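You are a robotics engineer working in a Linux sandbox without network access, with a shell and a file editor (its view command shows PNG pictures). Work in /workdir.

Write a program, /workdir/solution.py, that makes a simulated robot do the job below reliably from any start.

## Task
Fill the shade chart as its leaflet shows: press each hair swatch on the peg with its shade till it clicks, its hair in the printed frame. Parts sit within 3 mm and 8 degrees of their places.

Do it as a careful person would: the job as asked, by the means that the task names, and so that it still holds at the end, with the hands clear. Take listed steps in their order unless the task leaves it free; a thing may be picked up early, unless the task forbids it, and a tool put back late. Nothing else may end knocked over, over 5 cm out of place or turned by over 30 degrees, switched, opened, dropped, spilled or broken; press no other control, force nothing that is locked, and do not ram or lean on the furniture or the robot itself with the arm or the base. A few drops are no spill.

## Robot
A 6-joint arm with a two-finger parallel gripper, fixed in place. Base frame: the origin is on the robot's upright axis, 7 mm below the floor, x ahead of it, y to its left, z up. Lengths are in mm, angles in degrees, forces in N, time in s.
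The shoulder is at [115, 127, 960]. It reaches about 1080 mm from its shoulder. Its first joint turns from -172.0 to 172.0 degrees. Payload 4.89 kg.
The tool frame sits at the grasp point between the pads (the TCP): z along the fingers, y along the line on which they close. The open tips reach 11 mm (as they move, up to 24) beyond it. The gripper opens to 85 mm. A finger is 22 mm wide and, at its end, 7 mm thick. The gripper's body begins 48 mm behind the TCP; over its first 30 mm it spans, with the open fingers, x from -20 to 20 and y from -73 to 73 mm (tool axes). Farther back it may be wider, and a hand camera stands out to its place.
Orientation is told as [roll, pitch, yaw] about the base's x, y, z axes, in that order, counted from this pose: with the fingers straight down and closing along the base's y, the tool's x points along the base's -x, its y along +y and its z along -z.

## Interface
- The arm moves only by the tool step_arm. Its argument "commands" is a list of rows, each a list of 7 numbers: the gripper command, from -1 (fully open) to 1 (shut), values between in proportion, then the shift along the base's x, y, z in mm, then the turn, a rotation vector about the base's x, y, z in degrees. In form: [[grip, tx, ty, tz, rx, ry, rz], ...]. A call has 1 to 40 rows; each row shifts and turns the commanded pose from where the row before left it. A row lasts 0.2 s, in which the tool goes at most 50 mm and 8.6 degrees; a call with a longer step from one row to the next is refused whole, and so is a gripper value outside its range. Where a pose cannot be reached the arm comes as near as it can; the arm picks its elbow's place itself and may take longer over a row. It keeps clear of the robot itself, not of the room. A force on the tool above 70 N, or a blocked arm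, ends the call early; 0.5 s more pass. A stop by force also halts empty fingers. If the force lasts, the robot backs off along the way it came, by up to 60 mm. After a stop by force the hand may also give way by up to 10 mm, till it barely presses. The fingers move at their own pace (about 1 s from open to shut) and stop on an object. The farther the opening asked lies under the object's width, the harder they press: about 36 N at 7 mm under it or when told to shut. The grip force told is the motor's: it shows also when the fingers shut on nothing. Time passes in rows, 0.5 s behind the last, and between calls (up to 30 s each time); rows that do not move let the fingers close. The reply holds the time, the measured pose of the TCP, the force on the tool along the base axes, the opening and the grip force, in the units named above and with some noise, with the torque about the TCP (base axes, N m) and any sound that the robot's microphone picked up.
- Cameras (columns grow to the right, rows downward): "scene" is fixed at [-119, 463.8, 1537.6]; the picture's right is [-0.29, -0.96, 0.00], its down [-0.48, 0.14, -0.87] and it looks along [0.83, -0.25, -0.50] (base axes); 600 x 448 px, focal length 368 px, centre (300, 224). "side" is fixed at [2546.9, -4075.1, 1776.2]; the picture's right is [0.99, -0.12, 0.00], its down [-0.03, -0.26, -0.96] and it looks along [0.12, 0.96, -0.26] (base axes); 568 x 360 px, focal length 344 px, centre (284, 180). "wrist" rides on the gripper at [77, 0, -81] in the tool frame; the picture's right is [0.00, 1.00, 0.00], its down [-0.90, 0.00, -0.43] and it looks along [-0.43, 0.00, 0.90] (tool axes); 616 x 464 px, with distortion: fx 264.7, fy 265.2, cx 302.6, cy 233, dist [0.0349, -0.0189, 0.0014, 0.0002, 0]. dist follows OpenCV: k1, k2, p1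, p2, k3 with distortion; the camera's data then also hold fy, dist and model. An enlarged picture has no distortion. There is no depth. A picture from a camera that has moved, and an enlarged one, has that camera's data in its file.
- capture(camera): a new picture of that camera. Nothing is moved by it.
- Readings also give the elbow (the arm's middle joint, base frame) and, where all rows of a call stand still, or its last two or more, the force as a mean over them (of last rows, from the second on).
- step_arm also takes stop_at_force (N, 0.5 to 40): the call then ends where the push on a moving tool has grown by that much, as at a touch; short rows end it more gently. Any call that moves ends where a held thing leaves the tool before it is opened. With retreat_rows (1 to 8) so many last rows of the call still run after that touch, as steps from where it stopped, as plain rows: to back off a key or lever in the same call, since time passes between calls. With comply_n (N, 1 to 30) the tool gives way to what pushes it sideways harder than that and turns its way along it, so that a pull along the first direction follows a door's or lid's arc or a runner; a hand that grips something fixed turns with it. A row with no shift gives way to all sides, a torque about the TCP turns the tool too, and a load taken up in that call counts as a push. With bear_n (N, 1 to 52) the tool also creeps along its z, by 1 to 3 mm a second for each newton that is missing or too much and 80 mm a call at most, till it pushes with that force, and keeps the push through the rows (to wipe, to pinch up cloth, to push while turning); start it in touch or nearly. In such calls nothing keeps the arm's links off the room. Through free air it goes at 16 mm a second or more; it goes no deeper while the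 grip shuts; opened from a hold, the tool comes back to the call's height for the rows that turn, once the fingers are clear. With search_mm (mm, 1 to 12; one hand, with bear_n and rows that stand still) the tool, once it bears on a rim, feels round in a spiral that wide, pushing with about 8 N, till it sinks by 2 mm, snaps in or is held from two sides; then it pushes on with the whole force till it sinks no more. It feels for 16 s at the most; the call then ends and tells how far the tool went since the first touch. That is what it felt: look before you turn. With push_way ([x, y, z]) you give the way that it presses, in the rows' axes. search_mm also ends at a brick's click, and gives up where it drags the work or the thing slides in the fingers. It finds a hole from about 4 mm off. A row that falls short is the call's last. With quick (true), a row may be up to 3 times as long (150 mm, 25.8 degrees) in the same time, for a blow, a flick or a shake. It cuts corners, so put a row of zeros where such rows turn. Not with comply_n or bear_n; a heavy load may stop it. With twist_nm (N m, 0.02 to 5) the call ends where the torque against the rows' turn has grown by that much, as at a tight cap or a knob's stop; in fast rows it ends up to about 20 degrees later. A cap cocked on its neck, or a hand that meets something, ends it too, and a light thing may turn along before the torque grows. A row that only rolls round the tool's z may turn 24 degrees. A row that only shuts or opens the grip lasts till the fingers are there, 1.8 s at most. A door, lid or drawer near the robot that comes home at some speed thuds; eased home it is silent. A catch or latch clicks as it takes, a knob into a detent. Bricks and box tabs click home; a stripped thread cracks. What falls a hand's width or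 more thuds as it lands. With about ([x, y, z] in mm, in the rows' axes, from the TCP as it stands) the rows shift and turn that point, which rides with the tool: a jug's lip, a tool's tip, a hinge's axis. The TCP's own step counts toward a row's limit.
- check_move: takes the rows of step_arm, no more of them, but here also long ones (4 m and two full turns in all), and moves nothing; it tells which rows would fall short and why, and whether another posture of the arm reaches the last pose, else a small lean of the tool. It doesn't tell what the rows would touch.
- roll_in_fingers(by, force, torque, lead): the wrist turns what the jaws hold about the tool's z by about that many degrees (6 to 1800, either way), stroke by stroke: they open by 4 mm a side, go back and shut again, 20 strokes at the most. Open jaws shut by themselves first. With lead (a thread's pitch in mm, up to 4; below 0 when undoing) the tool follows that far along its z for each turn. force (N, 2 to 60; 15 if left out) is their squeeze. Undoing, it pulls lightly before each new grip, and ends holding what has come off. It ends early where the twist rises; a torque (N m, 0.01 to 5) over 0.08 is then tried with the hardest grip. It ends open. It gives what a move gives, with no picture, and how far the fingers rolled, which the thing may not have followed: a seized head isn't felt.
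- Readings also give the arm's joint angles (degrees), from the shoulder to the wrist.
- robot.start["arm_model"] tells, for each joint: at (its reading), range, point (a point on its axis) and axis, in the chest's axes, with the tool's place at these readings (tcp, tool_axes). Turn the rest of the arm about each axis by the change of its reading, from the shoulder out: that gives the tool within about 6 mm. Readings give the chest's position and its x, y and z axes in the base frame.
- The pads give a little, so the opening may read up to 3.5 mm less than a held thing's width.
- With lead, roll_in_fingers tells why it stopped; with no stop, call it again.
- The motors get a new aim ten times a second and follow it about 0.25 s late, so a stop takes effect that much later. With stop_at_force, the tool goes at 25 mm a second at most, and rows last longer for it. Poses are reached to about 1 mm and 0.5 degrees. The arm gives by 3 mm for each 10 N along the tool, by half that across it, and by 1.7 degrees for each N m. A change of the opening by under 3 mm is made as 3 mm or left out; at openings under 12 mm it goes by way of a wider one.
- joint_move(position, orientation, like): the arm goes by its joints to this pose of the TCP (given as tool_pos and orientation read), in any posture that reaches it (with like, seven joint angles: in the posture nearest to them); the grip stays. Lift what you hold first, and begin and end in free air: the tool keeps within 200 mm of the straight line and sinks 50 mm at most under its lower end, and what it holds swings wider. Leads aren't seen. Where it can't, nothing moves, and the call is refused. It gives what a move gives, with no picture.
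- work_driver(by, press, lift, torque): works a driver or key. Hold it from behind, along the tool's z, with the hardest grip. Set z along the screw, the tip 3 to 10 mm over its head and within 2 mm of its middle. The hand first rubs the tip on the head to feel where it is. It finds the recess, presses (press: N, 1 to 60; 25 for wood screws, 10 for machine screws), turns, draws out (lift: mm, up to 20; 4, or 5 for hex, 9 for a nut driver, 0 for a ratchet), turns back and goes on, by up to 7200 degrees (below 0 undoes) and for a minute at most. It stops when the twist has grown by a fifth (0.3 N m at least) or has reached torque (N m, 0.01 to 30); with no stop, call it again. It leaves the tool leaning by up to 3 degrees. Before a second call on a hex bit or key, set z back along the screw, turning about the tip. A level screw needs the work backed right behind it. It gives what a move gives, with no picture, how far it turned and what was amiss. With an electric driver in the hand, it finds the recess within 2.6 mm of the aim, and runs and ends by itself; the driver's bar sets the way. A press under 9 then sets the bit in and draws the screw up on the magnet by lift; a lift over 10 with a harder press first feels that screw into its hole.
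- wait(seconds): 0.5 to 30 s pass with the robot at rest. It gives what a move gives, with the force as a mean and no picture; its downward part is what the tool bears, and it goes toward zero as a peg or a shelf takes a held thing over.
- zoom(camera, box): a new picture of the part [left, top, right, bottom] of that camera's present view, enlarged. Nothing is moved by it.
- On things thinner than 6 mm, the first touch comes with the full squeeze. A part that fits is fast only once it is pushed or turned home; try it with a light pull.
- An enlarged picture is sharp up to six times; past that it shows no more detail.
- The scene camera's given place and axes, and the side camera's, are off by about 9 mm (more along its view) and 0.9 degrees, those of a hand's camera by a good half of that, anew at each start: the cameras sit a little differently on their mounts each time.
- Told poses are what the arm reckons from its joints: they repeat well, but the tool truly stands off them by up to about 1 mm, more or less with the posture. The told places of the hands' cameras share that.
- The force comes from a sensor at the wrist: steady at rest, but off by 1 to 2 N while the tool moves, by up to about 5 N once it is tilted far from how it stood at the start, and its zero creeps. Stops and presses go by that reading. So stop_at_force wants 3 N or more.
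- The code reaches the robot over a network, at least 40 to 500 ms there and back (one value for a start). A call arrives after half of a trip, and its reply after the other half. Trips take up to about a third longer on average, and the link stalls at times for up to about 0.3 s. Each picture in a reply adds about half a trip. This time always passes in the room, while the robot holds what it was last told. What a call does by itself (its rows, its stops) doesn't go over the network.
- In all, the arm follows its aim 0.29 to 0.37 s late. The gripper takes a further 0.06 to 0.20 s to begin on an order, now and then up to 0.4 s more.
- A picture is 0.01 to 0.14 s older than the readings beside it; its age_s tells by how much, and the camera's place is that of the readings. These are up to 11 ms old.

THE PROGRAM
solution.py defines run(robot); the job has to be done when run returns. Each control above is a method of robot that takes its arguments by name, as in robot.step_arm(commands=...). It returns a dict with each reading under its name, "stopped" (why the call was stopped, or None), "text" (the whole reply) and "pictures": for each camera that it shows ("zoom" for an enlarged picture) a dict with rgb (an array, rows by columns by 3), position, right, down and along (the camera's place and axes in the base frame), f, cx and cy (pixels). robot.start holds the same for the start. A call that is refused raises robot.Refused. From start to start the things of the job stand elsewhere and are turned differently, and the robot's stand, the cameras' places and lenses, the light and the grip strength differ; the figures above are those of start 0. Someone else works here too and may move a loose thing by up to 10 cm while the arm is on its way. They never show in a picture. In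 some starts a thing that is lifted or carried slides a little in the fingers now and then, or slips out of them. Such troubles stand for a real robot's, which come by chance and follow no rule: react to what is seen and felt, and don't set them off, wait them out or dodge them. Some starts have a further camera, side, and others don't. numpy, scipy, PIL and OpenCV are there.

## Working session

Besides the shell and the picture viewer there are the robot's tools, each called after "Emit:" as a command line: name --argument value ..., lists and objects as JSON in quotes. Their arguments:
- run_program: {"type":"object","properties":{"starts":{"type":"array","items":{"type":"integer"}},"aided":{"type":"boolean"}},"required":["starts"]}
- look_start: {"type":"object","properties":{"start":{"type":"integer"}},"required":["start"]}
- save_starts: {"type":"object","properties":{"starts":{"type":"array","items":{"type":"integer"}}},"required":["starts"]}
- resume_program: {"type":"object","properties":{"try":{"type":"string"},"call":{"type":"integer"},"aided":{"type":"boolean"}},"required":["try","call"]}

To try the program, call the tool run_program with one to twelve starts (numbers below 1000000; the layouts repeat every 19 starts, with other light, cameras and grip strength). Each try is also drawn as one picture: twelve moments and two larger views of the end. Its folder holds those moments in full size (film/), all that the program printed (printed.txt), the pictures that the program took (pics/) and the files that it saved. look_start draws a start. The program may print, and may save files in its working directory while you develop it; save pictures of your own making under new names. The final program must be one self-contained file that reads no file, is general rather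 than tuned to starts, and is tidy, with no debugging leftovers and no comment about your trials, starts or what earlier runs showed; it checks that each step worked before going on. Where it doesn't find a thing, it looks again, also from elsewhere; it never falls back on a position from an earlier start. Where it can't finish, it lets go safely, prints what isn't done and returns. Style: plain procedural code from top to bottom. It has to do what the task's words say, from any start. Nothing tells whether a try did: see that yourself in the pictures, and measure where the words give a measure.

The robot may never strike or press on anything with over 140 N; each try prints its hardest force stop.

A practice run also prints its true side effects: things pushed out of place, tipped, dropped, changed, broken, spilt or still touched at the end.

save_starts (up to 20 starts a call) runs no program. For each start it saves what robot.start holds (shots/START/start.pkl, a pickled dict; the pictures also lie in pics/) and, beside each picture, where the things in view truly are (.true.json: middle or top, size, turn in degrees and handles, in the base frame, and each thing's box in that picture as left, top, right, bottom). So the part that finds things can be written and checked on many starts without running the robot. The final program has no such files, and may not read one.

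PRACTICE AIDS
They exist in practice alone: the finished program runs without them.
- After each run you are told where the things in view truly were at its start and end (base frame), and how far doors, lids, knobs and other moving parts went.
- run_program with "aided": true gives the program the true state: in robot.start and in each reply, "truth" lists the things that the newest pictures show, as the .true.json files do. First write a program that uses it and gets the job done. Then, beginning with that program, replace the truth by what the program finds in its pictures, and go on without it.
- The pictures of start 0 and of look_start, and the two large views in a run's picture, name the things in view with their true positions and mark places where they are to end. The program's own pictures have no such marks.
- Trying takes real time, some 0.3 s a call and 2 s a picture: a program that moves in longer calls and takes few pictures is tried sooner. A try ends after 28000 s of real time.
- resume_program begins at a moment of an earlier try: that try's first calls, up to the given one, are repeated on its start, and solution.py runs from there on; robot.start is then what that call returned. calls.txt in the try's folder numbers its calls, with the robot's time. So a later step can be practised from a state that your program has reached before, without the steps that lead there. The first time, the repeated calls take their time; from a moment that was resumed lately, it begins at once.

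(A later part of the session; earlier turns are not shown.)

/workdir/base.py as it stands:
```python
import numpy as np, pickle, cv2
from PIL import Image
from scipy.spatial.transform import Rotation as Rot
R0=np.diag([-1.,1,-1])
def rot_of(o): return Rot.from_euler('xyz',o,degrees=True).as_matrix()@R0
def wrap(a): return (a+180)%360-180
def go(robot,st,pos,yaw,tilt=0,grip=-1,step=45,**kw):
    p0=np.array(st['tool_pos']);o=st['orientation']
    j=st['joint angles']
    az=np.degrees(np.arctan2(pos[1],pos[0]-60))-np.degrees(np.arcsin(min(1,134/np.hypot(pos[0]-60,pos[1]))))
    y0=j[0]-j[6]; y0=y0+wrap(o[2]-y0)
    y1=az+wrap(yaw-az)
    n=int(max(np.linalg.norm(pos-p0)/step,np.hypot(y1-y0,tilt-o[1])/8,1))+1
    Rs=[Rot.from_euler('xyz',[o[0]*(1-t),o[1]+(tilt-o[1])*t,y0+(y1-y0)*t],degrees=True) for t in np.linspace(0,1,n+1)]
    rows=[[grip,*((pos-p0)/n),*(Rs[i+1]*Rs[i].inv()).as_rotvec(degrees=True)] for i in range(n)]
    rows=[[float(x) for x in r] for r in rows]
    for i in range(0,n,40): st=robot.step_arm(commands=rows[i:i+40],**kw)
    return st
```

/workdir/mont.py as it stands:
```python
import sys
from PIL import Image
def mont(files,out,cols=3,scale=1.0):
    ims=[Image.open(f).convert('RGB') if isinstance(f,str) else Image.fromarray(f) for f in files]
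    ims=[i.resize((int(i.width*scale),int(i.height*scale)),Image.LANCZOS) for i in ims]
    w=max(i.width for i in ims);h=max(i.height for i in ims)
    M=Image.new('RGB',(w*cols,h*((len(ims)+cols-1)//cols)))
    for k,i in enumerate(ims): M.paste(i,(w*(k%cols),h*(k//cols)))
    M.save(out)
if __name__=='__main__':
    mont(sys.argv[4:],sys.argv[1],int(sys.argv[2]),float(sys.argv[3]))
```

View /workdir/pics/a.png

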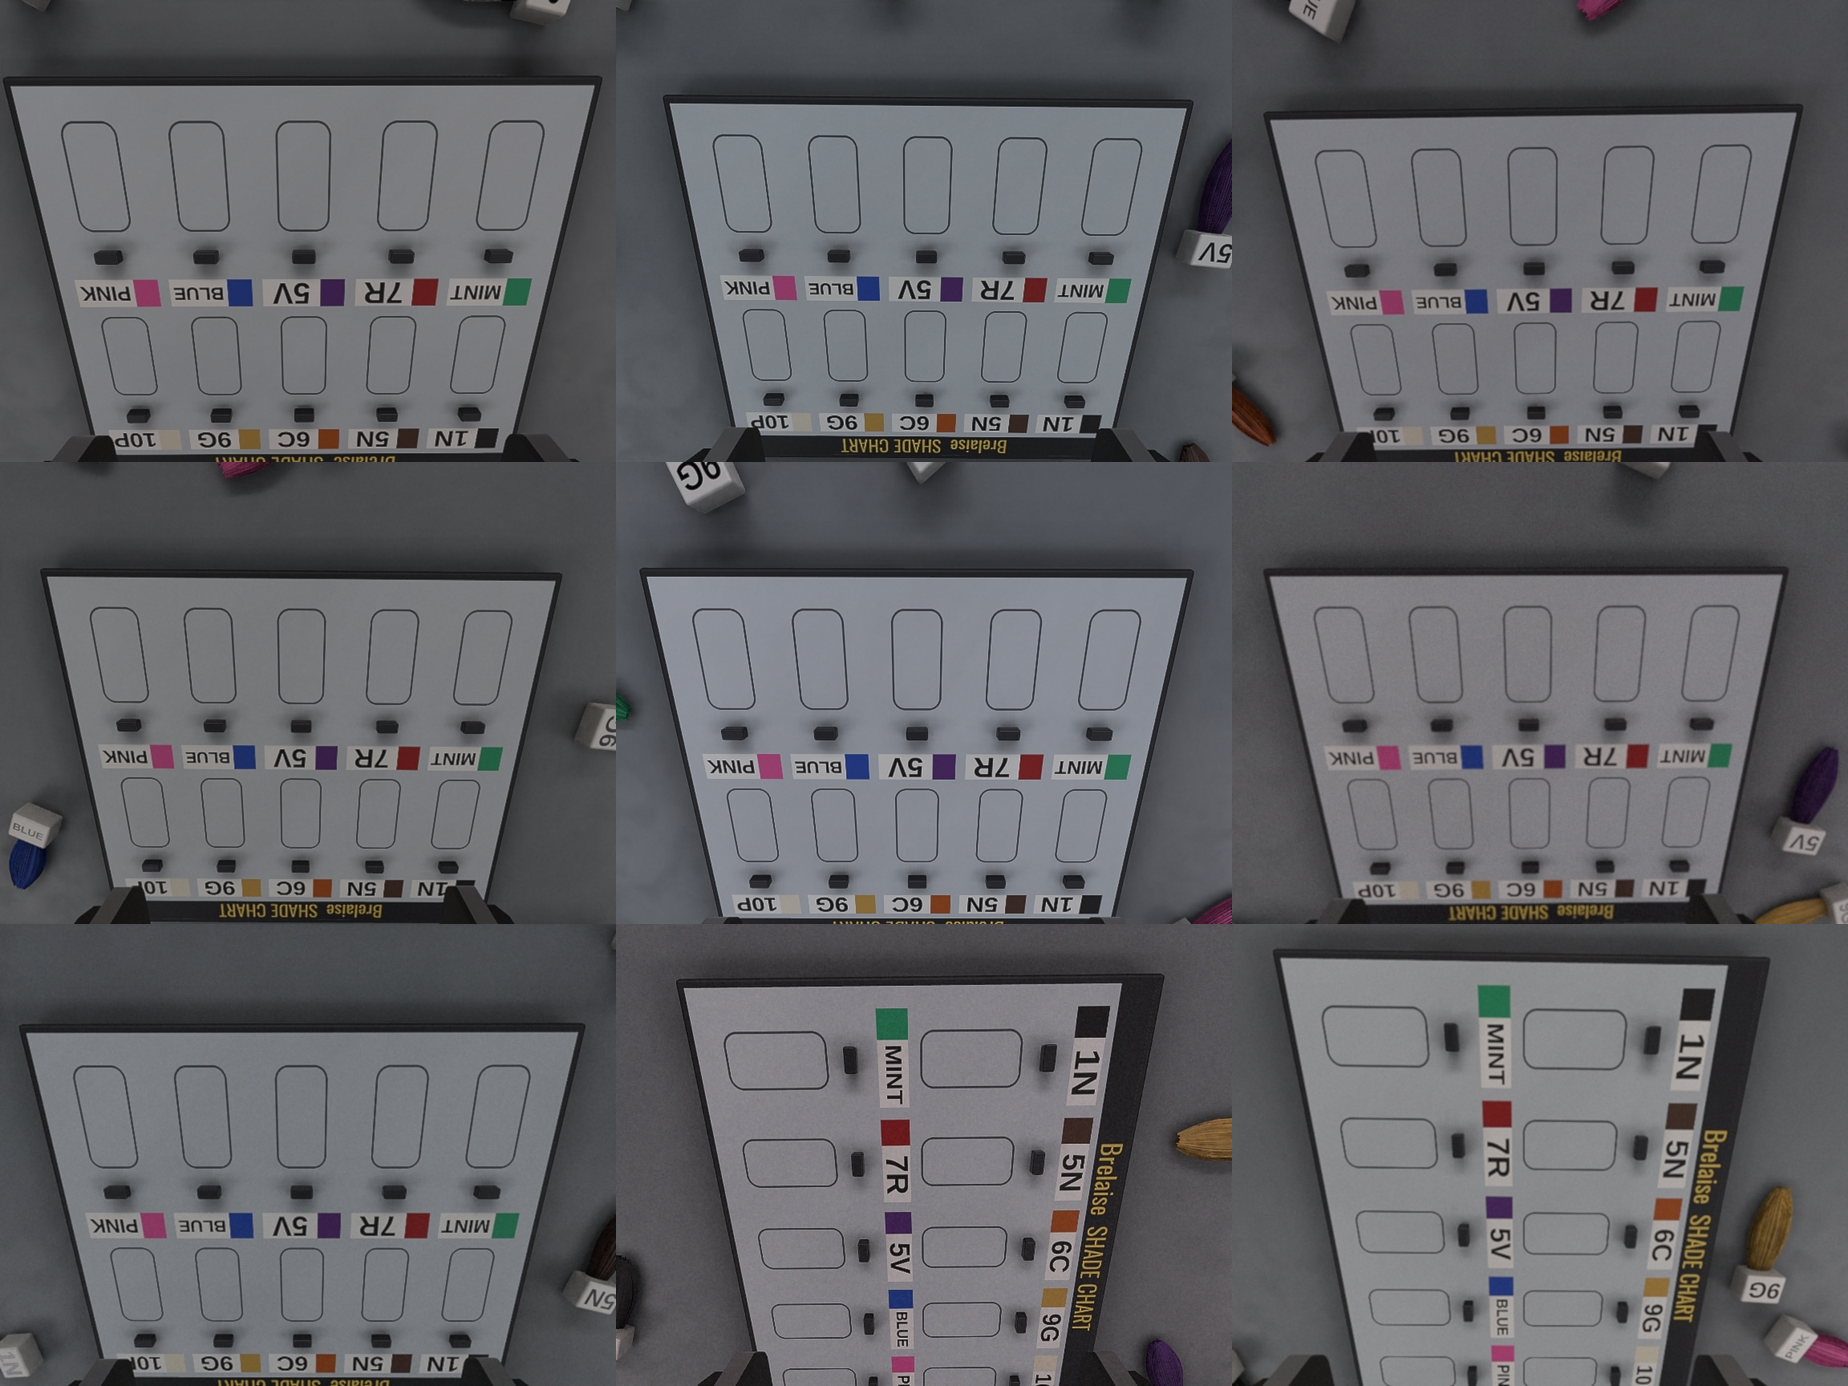

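View /workdir/pics/b.png

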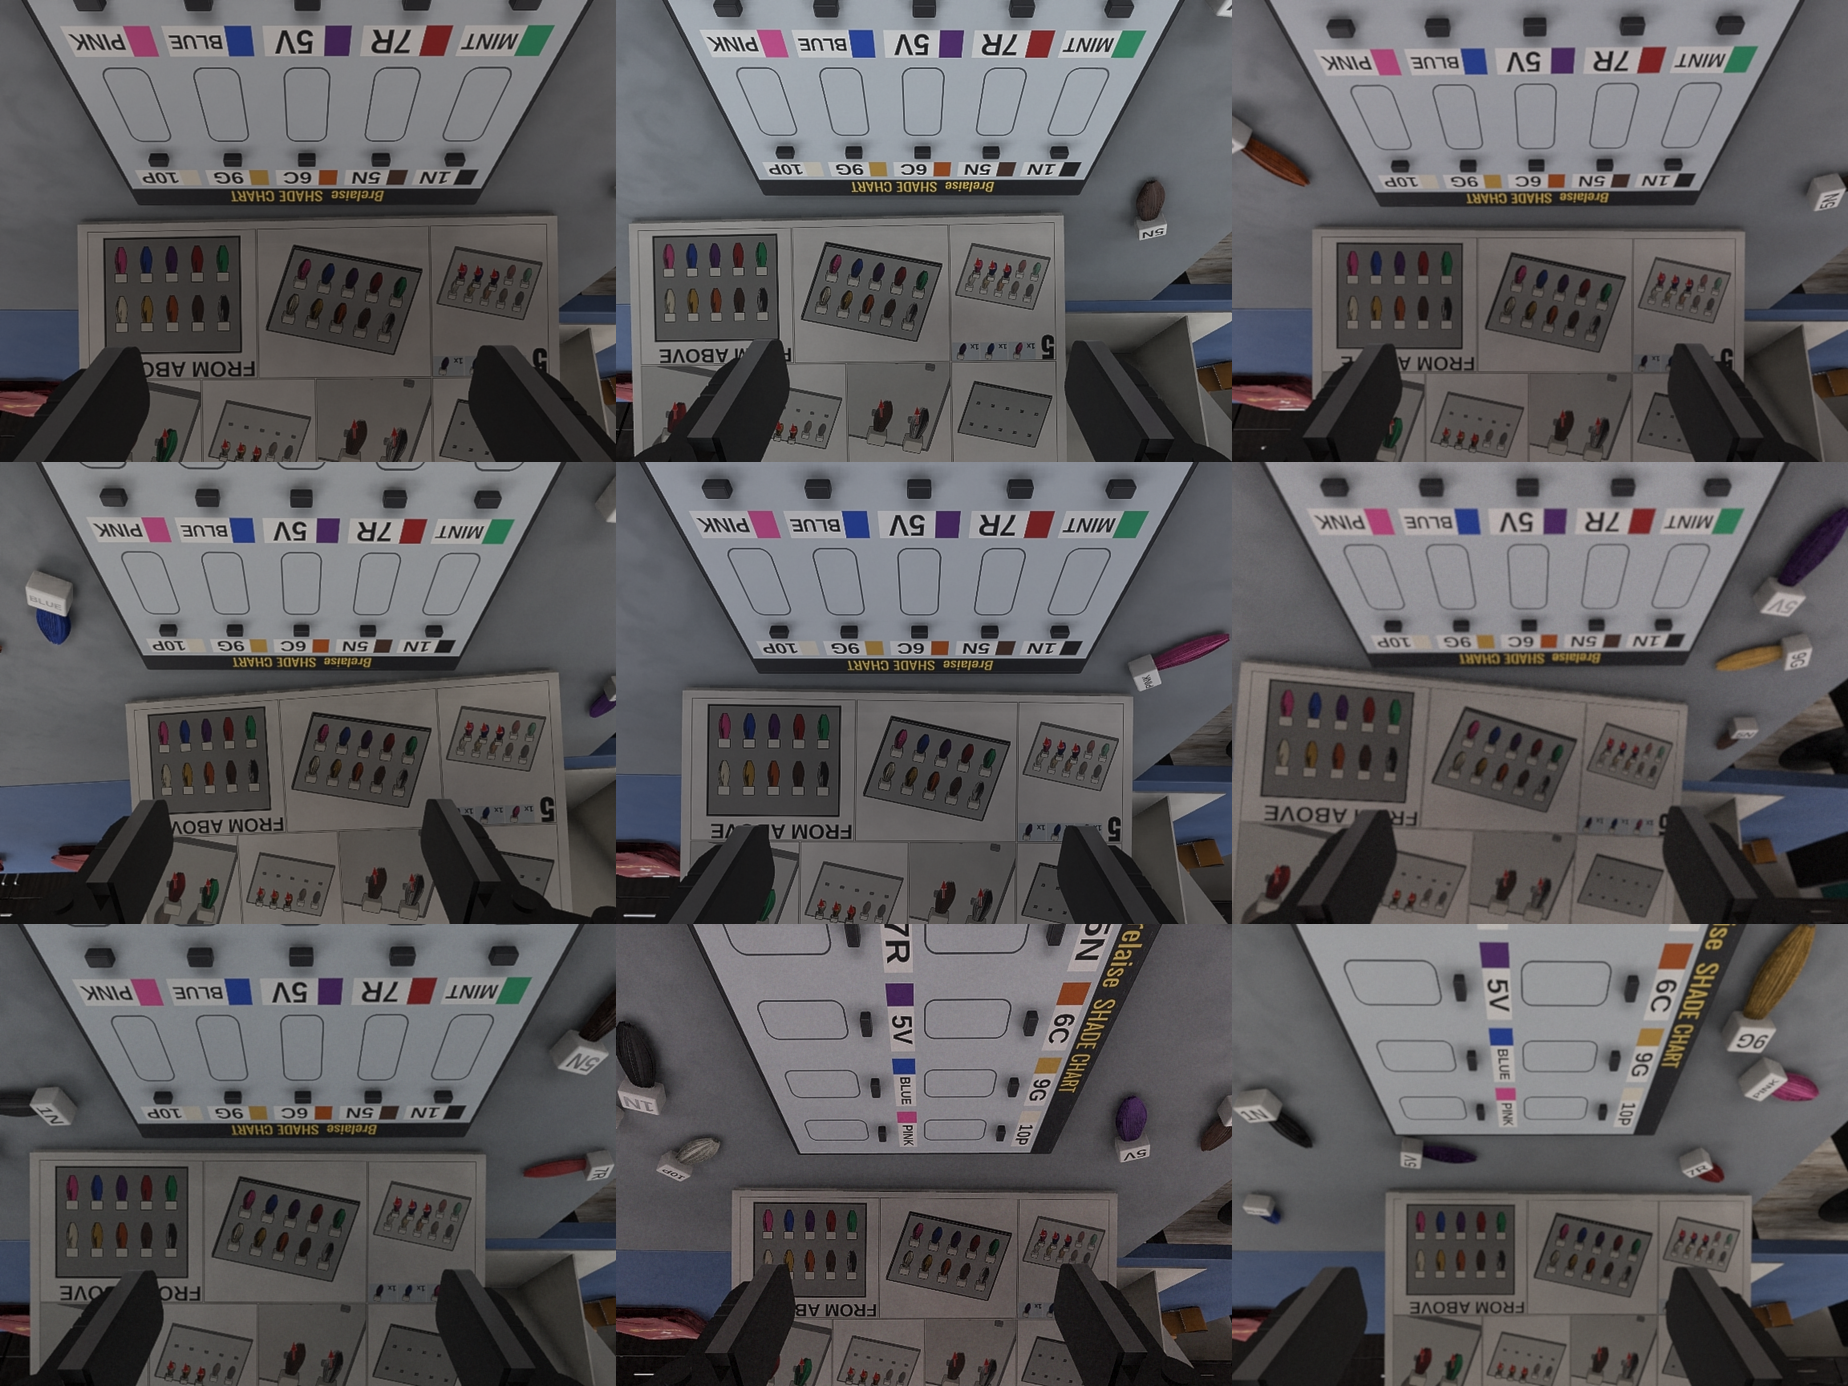

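View /workdir/pics/c.png

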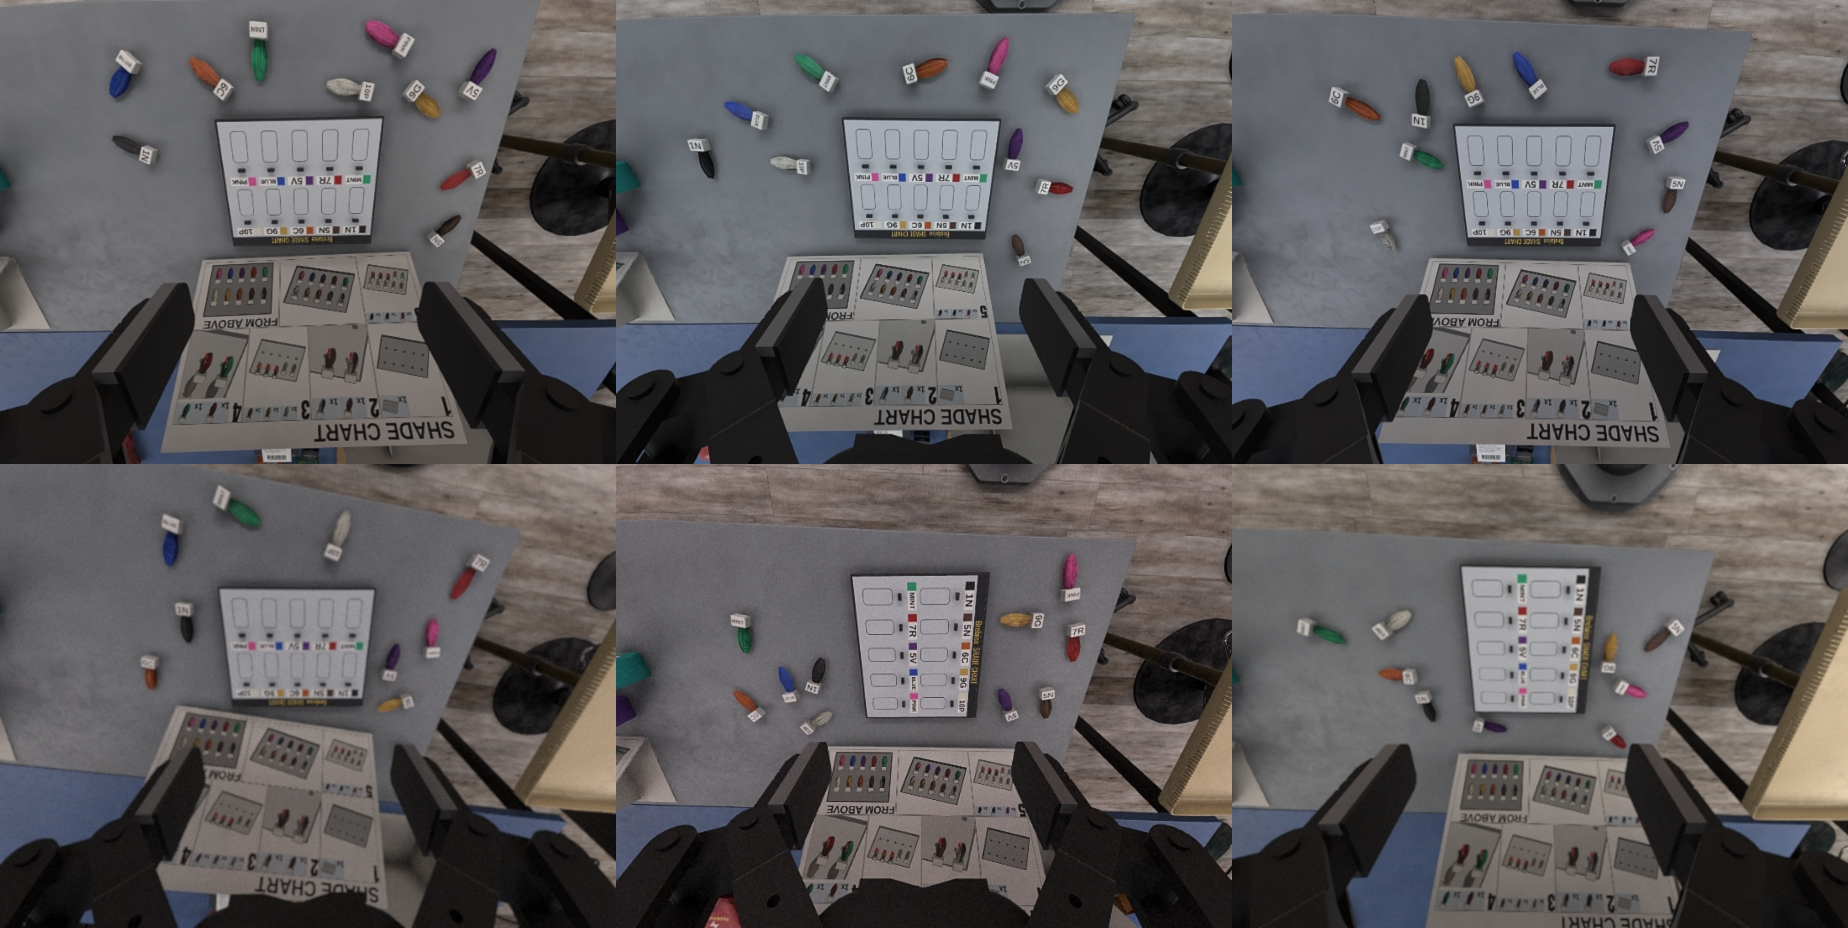

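```bash
cd /workdir; cat base.py > solution.py; cat >> solution.py <<'E'
def u(a): return np.array([np.cos(np.radians(a)),np.sin(np.radians(a)),0])
def run(robot):
    st=robot.start
    T=st['truth']
    b=[t for t in T if t['name'].startswith('shade chart b')][0]
    c=np.array(b['centre']); yaw=b['yaw']+90; tz=b['foot_top_z'][0]
    d=u(yaw)
    log={}
    def cap(n):
        r=robot.capture(camera='wrist'); log[n]=(st,r); Image.fromarray(r['pictures']['wrist']['rgb']).save(n+'.png')
    def zoom(n,box,cam='wrist'):
        r=robot.zoom(camera=cam,box=box); log[n]=(st,r); Image.fromarray(r['pictures']['zoom']['rgb']).save(n+'.png')
    def szoom(n,p,h=40):
        P=robot.start['pictures']['scene']; v=p-P['position']; x=P['cx']+P['f']*(v@P['right'])/(v@P['along']); y=P['cy']+P['f']*(v@P['down'])/(v@P['along'])
        zoom(n,[int(x-h*4/3),int(y-h),int(x+h*4/3),int(y+h)],'scene')
    p=c+d*34;p[2]=1050
    st=go(robot,st,p,yaw,tilt=25.5); st=robot.wait(seconds=0.5); zoom('top',[193,150,413,316])
    p=c+d*34;p[2]=880
    st=go(robot,st,p,yaw,tilt=25.5); st=robot.wait(seconds=0.5); zoom('top2',[193,150,413,316])
    p=c-d*0;p[2]=1100
    st=go(robot,st,p,yaw,tilt=-35); st=robot.wait(seconds=0.5);zoom('leaf',[90,0,520,323])
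    s=[t for t in T if t['name'].startswith('hair')][1]
    sy=s['yaw']+90; q=np.array(s['centre'])+u(sy)*25.5
    g=1-2*40/85
    q[2]=tz+90; st=go(robot,st,q+u(sy)*77,sy,grip=g); st=robot.wait(seconds=0.5);zoom('nadir',[223,20,383,140])
    q[2]=tz+60; st=go(robot,st,q,sy,grip=g); st=robot.wait(seconds=0.5);cap('hover'); zoom('hoverz',[193,150,413,316])
    q[2]=tz+26; st=go(robot,st,q,sy,grip=g,step=10); print(st['text']);cap('down')
    st=robot.step_arm(commands=[[1,0,0,0,0,0,0]]); print(st['text']); zoom('grasp',[193,200,413,366]); szoom('sgrasp',q+[0,0,60],70)
    q[2]=tz+66; st=go(robot,st,q,sy,grip=1,step=15); zoom('held',[193,200,413,366])
    pickle.dump(log,open('log.pkl','wb'))
E
```

```text
(no output)
```

Emit:
run_program --starts '[0]' --aided true

```text
start 0: the program ran to its end; ended at 27 s after 23 calls; force stops 0; side effects: swatch brown is still touched; picture: runs/005_start0/film.png
truly, at the start (base frame, mm): shade chart board middle [725.0, 353.0, 758.0], turned -40.0 degrees; hair swatch middle [795.0, 98.0, 756.0], turned 171.0 degrees; hair swatch middle [528.0, 402.0, 756.0], turned -20.0 degrees; hair swatch middle [845.0, 183.0, 756.0], turned -68.0 degrees; hair swatch middle [438.0, 359.0, 756.0], turned -20.0 degrees; hair swatch middle [917.0, 102.0, 756.0], turned 109.0 degrees; hair swatch middle [668.0, 159.0, 756.0], turned -107.0 degrees; hair swatch middle [606.0, 508.0, 756.0], turned -11.0 degrees; hair swatch middle [671.0, 648.0, 756.0], turned -9.0 degrees; hair swatch middle [953.0, 252.0, 756.0], turned 91.0 degrees; hair swatch middle [573.0, 597.0, 756.0], turned 89.0 degrees
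truly, at the end (base frame, mm): shade chart board middle [725.0, 353.0, 758.0], turned -40.0 degrees; hair swatch middle [795.0, 98.0, 756.0], turned 171.0 degrees; hair swatch middle [528.0, 402.0, 797.0], turned -19.0 degrees; hair swatch middle [438.0, 359.0, 756.0], turned -20.0 degrees; hair swatch middle [668.0, 159.0, 756.0], turned -107.0 degrees; hair swatch middle [555.0, 505.0, 756.0], turned -6.0 degrees; hair swatch middle [671.0, 648.0, 756.0], turned -9.0 degrees; hair swatch middle [953.0, 252.0, 756.0], turned 91.0 degrees; hair swatch middle [573.0, 597.0, 756.0], turned 89.0 degrees; shade chart leaflet middle [901.0, 509.0, 880.0], turned -38.0 degrees
time_s: 21.6
tool_pos: [537.1, 425.3, 773.5]
orientation: [-0.3, 0.2, 70.2]
contact_force: [0.0, -0.3, 0.1]
wrist_torque: [0.06, -0.01, 0.0]
width: 40.3
gripper_force: 0.0
joint angles: [29.8, 36.9, 0.0, 99.6, 136.5, 90.3, -40.5]
elbow: [277.9, 132.9, 1299.9]
joints allow a turn about the tool's z of: [210.0, -130.0]
chest position: [-0.2, 0.0, 960.2]
chest axes: [[1.0, 0.0, 0.0], [0.0, 1.0, 0.0], [0.0, 0.0, 1.0]]
time_s: 23.7
tool_pos: [537.2, 425.5, 772.9]
orientation: [-0.3, 0.2, 70.2]
contact_force: [0.2, 0.2, 0.0]
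mean force: [0.28, 0.29, 0.03]
wrist_torque: [-0.02, 0.01, -0.02]
width: 24.1
gripper_force: 35.5
joint angles: [29.7, 37.0, 0.0, 99.6, 136.6, 90.3, -40.5]
elbow: [279.2, 132.9, 1299.1]
joints allow a turn about the tool's z of: [210.0, -130.0]
chest position: [-0.2, 0.0, 960.2]
chest axes: [[1.0, 0.0, 0.0], [0.0, 1.0, 0.0], [0.0, 0.0, 1.0]]
```

```bash
cd /workdir/runs/005_start0 && python3 ../../mont.py ../../pics/a.png 3 1 top.png top2.png leaf.png nadir.png hover.png hoverz.png down.png held.png sgrasp.png
```

```text
(no output)
```

View /workdir/pics/a.png

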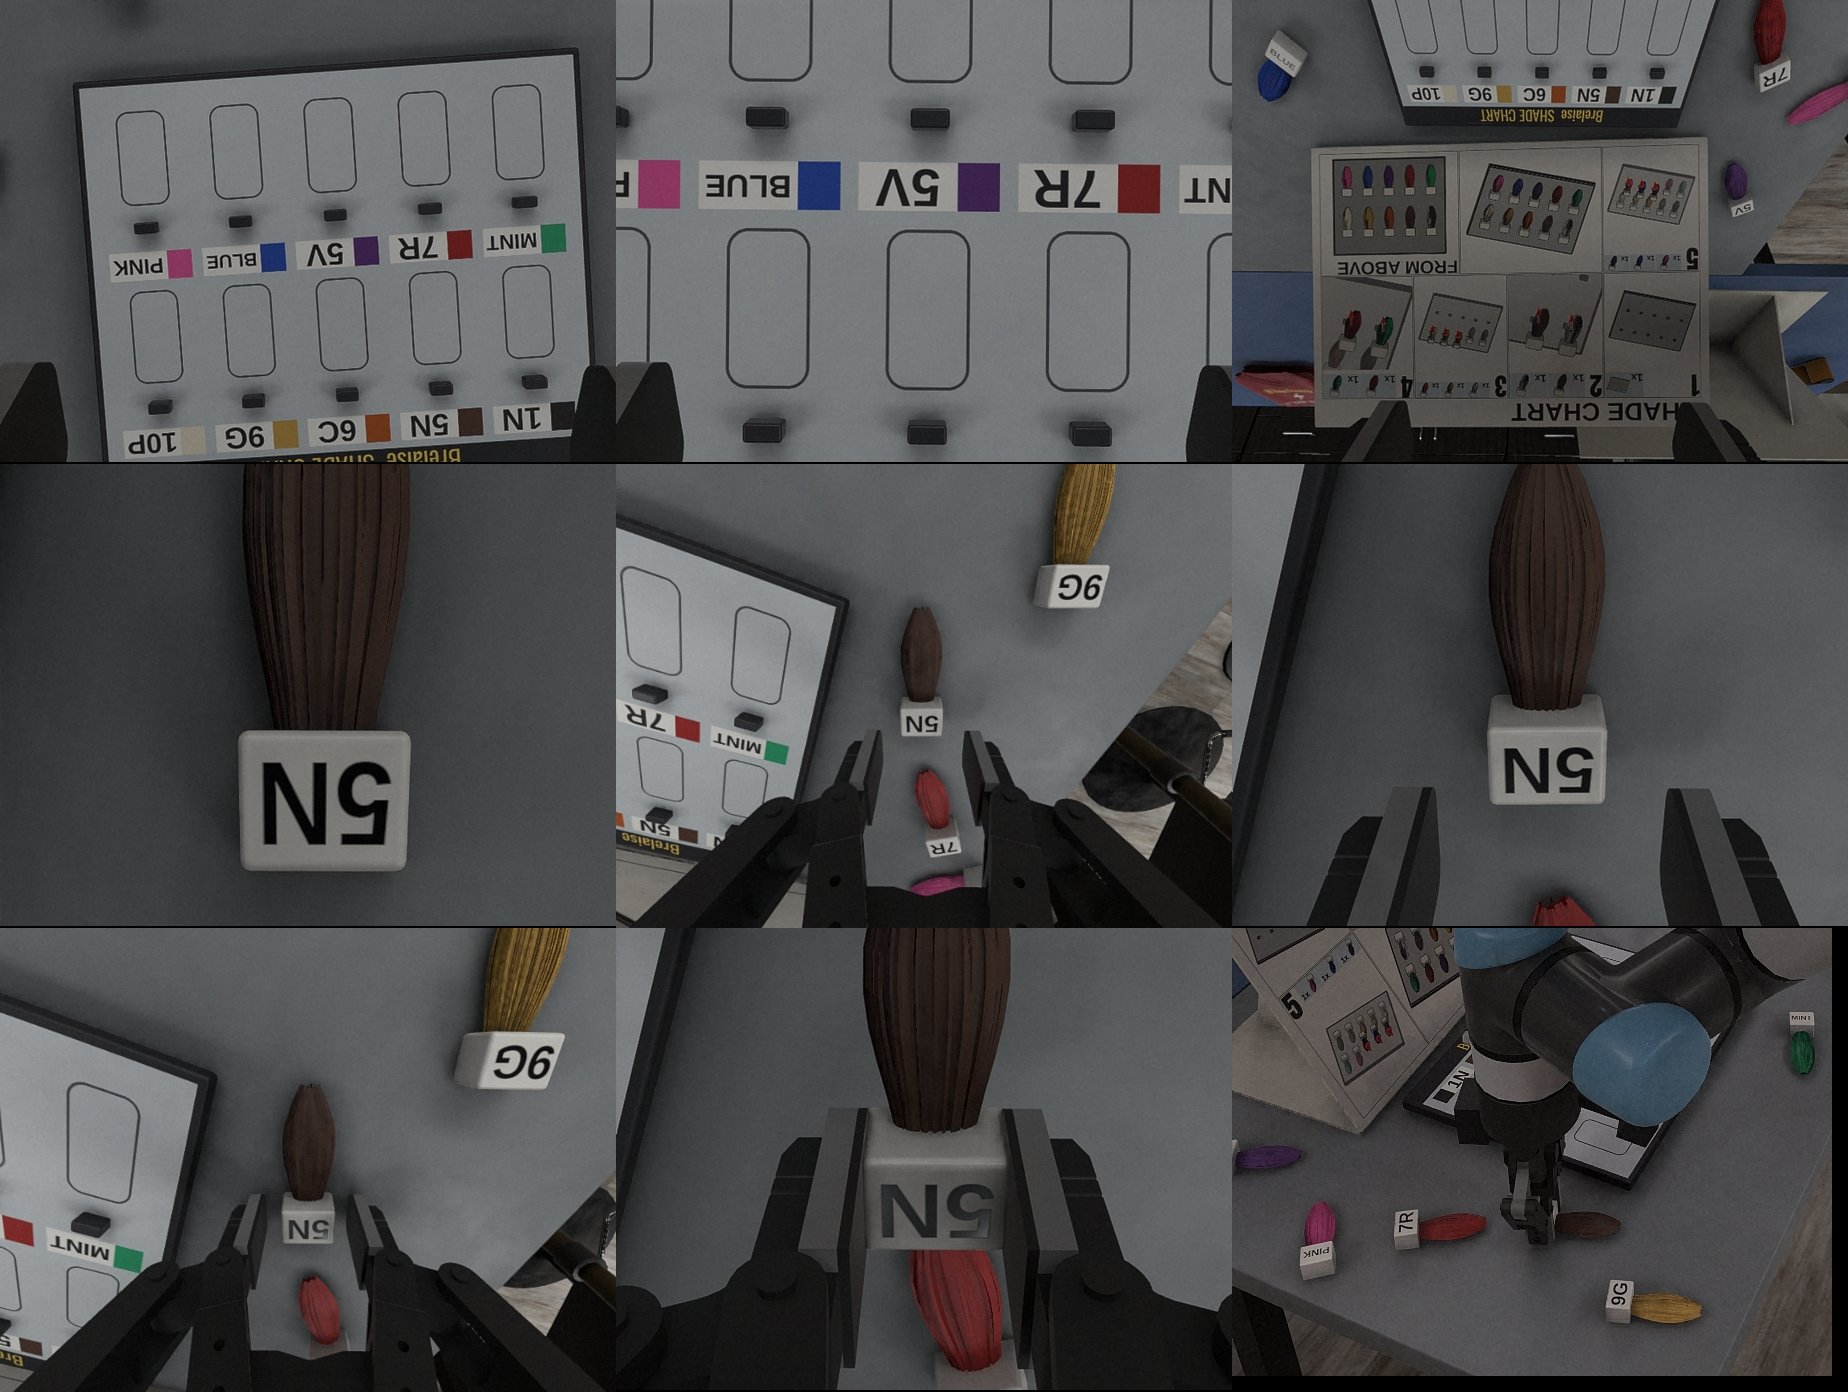

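```bash
cd /workdir; cat > m1.py <<'E'
import pickle,numpy as np,cv2
from base import *
L=pickle.load(open('runs/005_start0/log.pkl','rb'))
for n,(st,r) in L.items():
    p=list(r['pictures'].values())[0]
    R=rot_of(st['orientation']); C=np.array([p['right'],p['down'],p['along']]).T
    print(n,st['tool_pos'],st['orientation'],st['stopped'],np.round(R.T@(p['position']-st['tool_pos']),2),np.round(Rot.from_matrix(R.T@C).as_euler('xyz',degrees=True),2),p['f'],p['cx'],p['cy'],p['rgb'].shape)
def ortho(p,o,ex,ey,w,h,s):
    X,Y=np.meshgrid((np.arange(int(w*s))+.5)/s-w/2,h/2-(np.arange(int(h*s))+.5)/s)
    P=o+X[...,None]*ex+Y[...,None]*ey-p['position']
    z=P@p['along']
    return cv2.remap(p['rgb'],(p['cx']+p['f']*(P@p['right'])/z).astype('f4'),(p['cy']+p['f']*(P@p['down'])/z).astype('f4'),cv2.INTER_CUBIC)
def u(a): return np.array([np.cos(np.radians(a)),np.sin(np.radians(a)),0])
l=pickle.load(open('runs/004_start2/log.pkl','rb'))
p=l[2][1]['pictures']['zoom']
a=ortho(p,np.array([331,675,743.]),u(2),u(92),300,260,3.5)
p=L['leaf'][1]['pictures']['zoom']
ey=u(52)*np.cos(np.radians(62))+[0,0,np.sin(np.radians(62))]
b=ortho(p,np.array([901,509,747.])-u(52)*96.5+ey*148.5,u(-38),ey,460,340,2.2)
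from mont import mont
mont([a,np.clip(b*1.8,0,255).astype('u1')],'pics/a.png',2)
E
python3 m1.py
```

```text
top [732.8, 340.8, 1045.4] [-0.1, 23.1, 45.6] None [ 75.24   0.89 -81.08] [-2.551e+01 -2.000e-02  9.001e+01] 740.5 306.9 231.2 (462, 616, 3)
top2 [746.5, 379.5, 880.2] [-0.1, 25.6, 50.1] None [ 75.22   1.02 -80.84] [-2.556e+01 -2.000e-02  9.002e+01] 740.5 306.9 231.2 (462, 616, 3)
leaf [724.6, 352.7, 1099.7] [-0.2, -35.0, 50.0] None [ 75.18   0.57 -80.72] [-2.549e+01  7.000e-02  8.993e+01] 381.6 304.6 333.0 (462, 616, 3)
nadir [563.2, 498.6, 837.3] [0.2, 0.2, 70.2] None [ 75.33   0.9  -80.93] [-2.558e+01  1.000e-02  8.992e+01] 1024.7 306.5 816.8 (462, 616, 3)
hover [536.7, 426.4, 806.9] [0.3, -0.3, 69.7] None [ 75.56   0.89 -80.89] [-2.552e+01 -7.000e-02  8.995e+01] 264.7 302.6 233.0 (464, 616, 3)
hoverz [536.7, 426.4, 806.9] [0.3, -0.3, 69.7] None [ 75.56   0.89 -80.99] [-2.553e+01 -7.000e-02  8.995e+01] 740.5 306.9 231.2 (462, 616, 3)
down [537.1, 425.3, 773.5] [-0.3, 0.2, 70.2] None [ 75.34   0.83 -80.44] [-2.552e+01  5.000e-02  8.994e+01] 264.7 302.6 233.0 (464, 616, 3)
grasp [537.2, 425.5, 772.9] [-0.3, 0.2, 70.2] None [ 75.57   0.85 -80.94] [-2.554e+01  4.000e-02  8.995e+01] 743.5 306.9 92.5 (462, 616, 3)
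sgrasp [537.2, 425.5, 772.9] [-0.3, 0.2, 70.2] None [ 188.91  626.37 -767.34] [59.69 -0.22 -3.16] 1177.7 498.4 -150.4 (448, 600, 3)
held [536.2, 426.2, 813.7] [0.2, 0.2, 70.2] None [ 75.3    0.81 -81.24] [-2.558e+01  2.000e-02  8.994e+01] 743.5 306.9 92.5 (462, 616, 3)
```

View /workdir/pics/a.png

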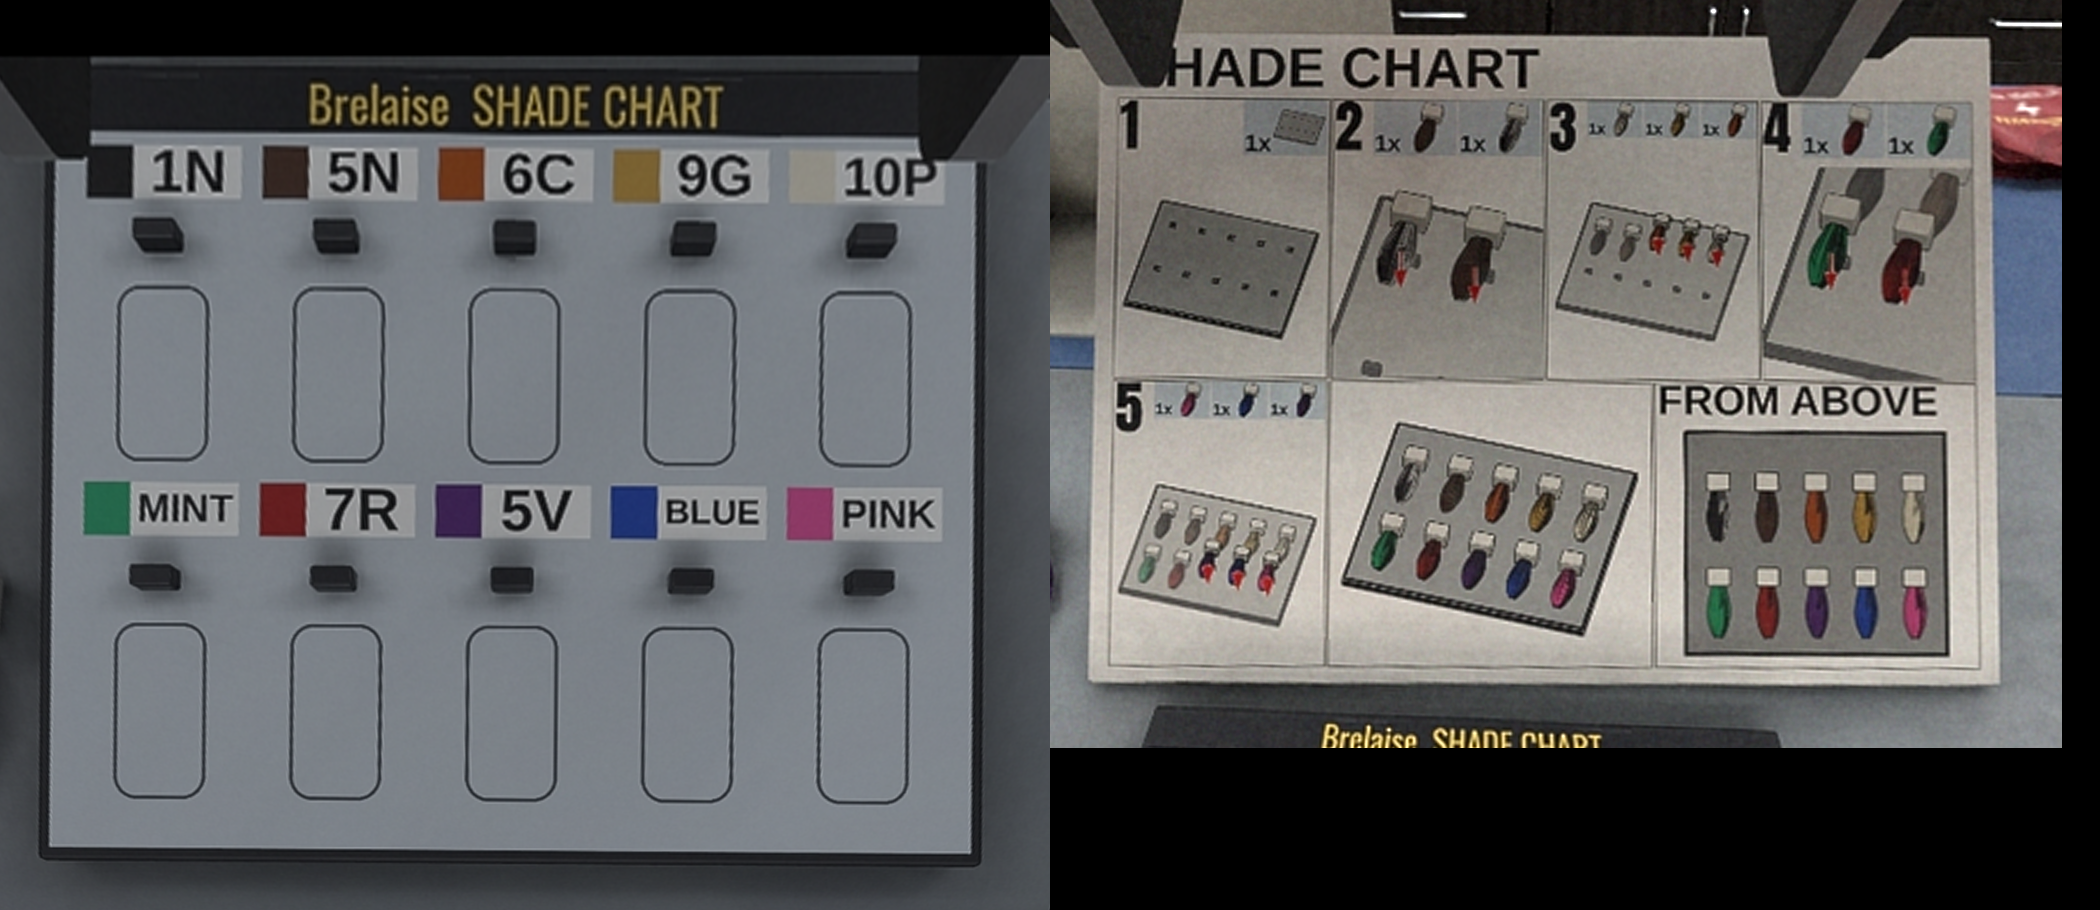

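```bash
cd /workdir; cat base.py > solution.py; cat >> solution.py <<'E'
def u(a): return np.array([np.cos(np.radians(a)),np.sin(np.radians(a)),0])
def show(n,st):
    ex=[l for l in st['text'].split('\n') if l.split(':')[0] not in ('time_s','tool_pos','orientation','contact_force','wrist_torque','width','gripper_force','joint angles','elbow','chest position','chest axes',"joints allow a turn about the tool's z of",'mean force')]
    print(n,st['time_s'],st['tool_pos'],st['orientation'],st['contact_force'],st['width'],st['stopped'],ex)
def run(robot):
    st=robot.start
    T=st['truth']
    b=[t for t in T if t['name'].startswith('shade chart b')][0]
    c=np.array(b['centre']); yaw=b['yaw']+90; tz=b['foot_top_z'][0]
    d=u(yaw)
    log={}
    def zoom(n,box,cam='wrist'):
        r=robot.zoom(camera=cam,box=box); log[n]=(st,r); Image.fromarray(r['pictures']['zoom']['rgb']).save(n+'.png')
        return r
    def szoom(n,p,h=40):
        P=robot.start['pictures']['scene']; v=p-P['position']; x=P['cx']+P['f']*(v@P['right'])/(v@P['along']); y=P['cy']+P['f']*(v@P['down'])/(v@P['along'])
        return zoom(n,[int(x-h*4/3),int(y-h),int(x+h*4/3),int(y+h)],'scene')
    s=[t for t in T if t['name'].startswith('hair')][1]
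    sy=s['yaw']+90; q=np.array(s['centre'])+u(sy)*24.5
    g=1-2*40/85
    q[2]=tz+90; st=go(robot,st,q,sy,grip=g); print(q); show('a',st)
    st=robot.wait(seconds=0.5); show('w',st)
    for i in range(4): st=robot.step_arm(commands=[[g,0.3,0,0,0,0,0]]); show('+.3x',st)
    for i in range(4): st=robot.step_arm(commands=[[g,-0.3,0,0,0,0,0]]); show('-.3x',st)
    for i in range(2): st=robot.step_arm(commands=[[g,0,0,0,0,0,0]]); show('0',st)
    r=zoom('full',[0,0,616,464]); print({k:v for k,v in r['pictures']['zoom'].items() if k in 'f cx cy dist'},r['pictures']['zoom']['rgb'].shape)
    q[2]=tz+26; st=go(robot,st,q,sy,grip=g,step=10); show('down',st)
    st=robot.step_arm(commands=[[1,0,0,0,0,0,0]])
    q[2]=tz+66; st=go(robot,st,q,sy,grip=1,step=15)
    q=c+d*63+u(yaw-90)*-50; q[2]=tz+66; st=go(robot,st,q,yaw,grip=1,step=25)
    q[2]=tz+52; st=go(robot,st,q,yaw,grip=1,step=5); print(q);show('above',st); zoom('above',[0,0,616,464])
    for i in range(20):
        st=robot.step_arm(commands=[[1,0,0,-1.5,0,0,0]]); show('dn',st)
        if st['contact_force'][2]>35: break
    zoom('pressed',[193,200,413,366])
    st=robot.step_arm(commands=[[1,0,0,5,0,0,0]]);show('up',st)
    st=robot.step_arm(commands=[[g,0,0,0,0,0,0]]);show('open',st)
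    q[2]=tz+90; st=go(robot,st,q,yaw,grip=g,step=10); r=zoom('after',[193,100,413,266]); print(r['truth'])
    szoom('s',q-[0,0,60])
    pickle.dump(log,open('log.pkl','wb'))
E
```

```text
(no output)
```

Emit:
run_program --starts '[0]' --aided true

```text
start 0: the program ran to its end; ended at 55 s after 45 calls; force stops 0; side effects: none; picture: runs/006_start0/film.png
truly, at the start (base frame, mm): shade chart board middle [725.0, 353.0, 758.0], turned -40.0 degrees; hair swatch middle [795.0, 98.0, 756.0], turned 171.0 degrees; hair swatch middle [528.0, 402.0, 756.0], turned -20.0 degrees; hair swatch middle [845.0, 183.0, 756.0], turned -68.0 degrees; hair swatch middle [438.0, 359.0, 756.0], turned -20.0 degrees; hair swatch middle [917.0, 102.0, 756.0], turned 109.0 degrees; hair swatch middle [668.0, 159.0, 756.0], turned -107.0 degrees; hair swatch middle [606.0, 508.0, 756.0], turned -11.0 degrees; hair swatch middle [671.0, 648.0, 756.0], turned -9.0 degrees; hair swatch middle [953.0, 252.0, 756.0], turned 91.0 degrees; hair swatch middle [573.0, 597.0, 756.0], turned 89.0 degrees
truly, at the end (base frame, mm): shade chart board middle [725.0, 353.0, 758.0], turned -40.0 degrees; hair swatch middle [710.0, 412.0, 770.0], turned -40.0 degrees; hair swatch middle [845.0, 183.0, 756.0], turned -68.0 degrees; hair swatch middle [438.0, 359.0, 756.0], turned -20.0 degrees; hair swatch middle [668.0, 159.0, 756.0], turned -107.0 degrees; hair swatch middle [606.0, 508.0, 756.0], turned -11.0 degrees; hair swatch middle [671.0, 648.0, 756.0], turned -9.0 degrees; hair swatch middle [953.0, 252.0, 756.0], turned 91.0 degrees; hair swatch middle [573.0, 597.0, 756.0], turned 89.0 degrees; shade chart leaflet middle [901.0, 509.0, 880.0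], turned -38.0 degrees
28.0, 433.7, 794.5] [0.0, 0.0, 49.8] [-4.6, -3.4, 28.2] 24.1 None []
dn 41.3 [728.2, 433.8, 794.0] [-0.1, -0.1, 49.8] [-5.1, -3.2, 30.6] 24.1 None []
dn 42.4 [728.4, 434.0, 793.4] [-0.1, -0.2, 49.8] [-4.8, -1.3, 30.7] 24.1 None []
dn 43.5 [728.8, 434.3, 792.0] [-0.1, -0.2, 49.8] [-4.2, -0.8, 31.3] 24.1 None []
dn 44.6 [729.4, 435.0, 788.0] [-0.1, -0.3, 49.8] [-2.4, 0.4, 26.4] 24.1 None []
dn 45.7 [729.7, 435.2, 786.3] [-0.1, -0.3, 49.8] [-1.9, 2.0, 24.5] 24.1 None []
dn 46.8 [729.7, 435.3, 785.3] [0.0, -0.2, 49.8] [-2.3, 1.6, 26.6] 24.1 None []
dn 47.9 [729.8, 435.3, 785.3] [-0.1, -0.1, 49.8] [2.2, -0.8, 30.8] 24.1 None []
up 49.5 [729.8, 435.2, 785.3] [0.0, -0.2, 49.8] [2.7, 1.0, 21.1] 24.1 None []
open 51.8 [729.7, 435.2, 785.3] [0.0, -0.2, 49.8] [0.0, -0.4, -0.4] 40.0 None []
[{'name': 'shade chart board', 'centre': [725.0, 353.0, 758.0], 'size': [270.0, 228.0, 22.0], 'yaw': -40.0, 'tilt': 0, 'foot_top_z': [747.0, 769.0]}, {'name': 'hair swatch', 'centre': [795.0, 98.0, 756.0], 'size': [24.0, 69.0, 18.0], 'yaw': 171.0, 'tilt': 2, 'foot_top_z': [746.0, 766.0]}, {'name': 'hair swatch', 'centre': [710.0, 412.0, 770.0], 'size': [24.0, 69.0, 18.0], 'yaw': -40.0, 'tilt': 6, 'foot_top_z': [758.0, 783.0]}, {'name': 'hair swatch', 'centre': [845.0, 183.0, 756.0], 'size': [24.0, 69.0, 18.0], 'yaw': -68.0, 'tilt': 2, 'foot_top_z': [746.0, 766.0]}, {'name': 'hair swatch', 'centre': [438.0, 359.0, 756.0], 'size': [24.0, 69.0, 18.0], 'yaw': -20.0, 'tilt': 2, 'foot_top_z': [746.0, 766.0]}, {'name': 'hair swatch', 'centre': [917.0, 102.0, 756.0], 'size': [24.0, 69.0, 18.0], 'yaw': 109.0, 'tilt': 2, 'foot_top_z': [746.0, 766.0]}, {'name': 'hair swatch', 'centre': [668.0, 159.0, 756.0], 'size': [24.0, 69.0, 18.0], 'yaw': -107.0, 'tilt': 2, 'foot_top_z': [746.0,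 766.0]}, {'name': 'hair swatch', 'centre': [606.0, 508.0, 756.0], 'size': [24.0, 69.0, 18.0], 'yaw': -11.0, 'tilt': 2, 'foot_top_z': [746.0, 766.0]}, {'name': 'hair swatch', 'centre': [671.0, 648.0, 756.0], 'size': [24.0, 69.0, 18.0], 'yaw': -9.0, 'tilt': 2, 'foot_top_z': [746.0, 766.0]}, {'name': 'hair swatch', 'centre': [953.0, 252.0, 756.0], 'size': [24.0, 69.0, 18.0], 'yaw': 91.0, 'tilt': 2, 'foot_top_z': [746.0, 766.0]}, {'name': 'hair swatch', 'centre': [573.0, 597.0, 756.0], 'size': [24.0, 69.0, 18.0], 'yaw': 89.0, 'tilt': 2, 'foot_top_z': [746.0, 766.0]}, {'name': 'shade chart leaflet', 'centre': [901.0, 509.0, 880.0], 'size': [420.0, 193.0, 265.0], 'yaw': -38.0, 'tilt': 0, 'foot_top_z': [747.0, 1012.0]}]
```

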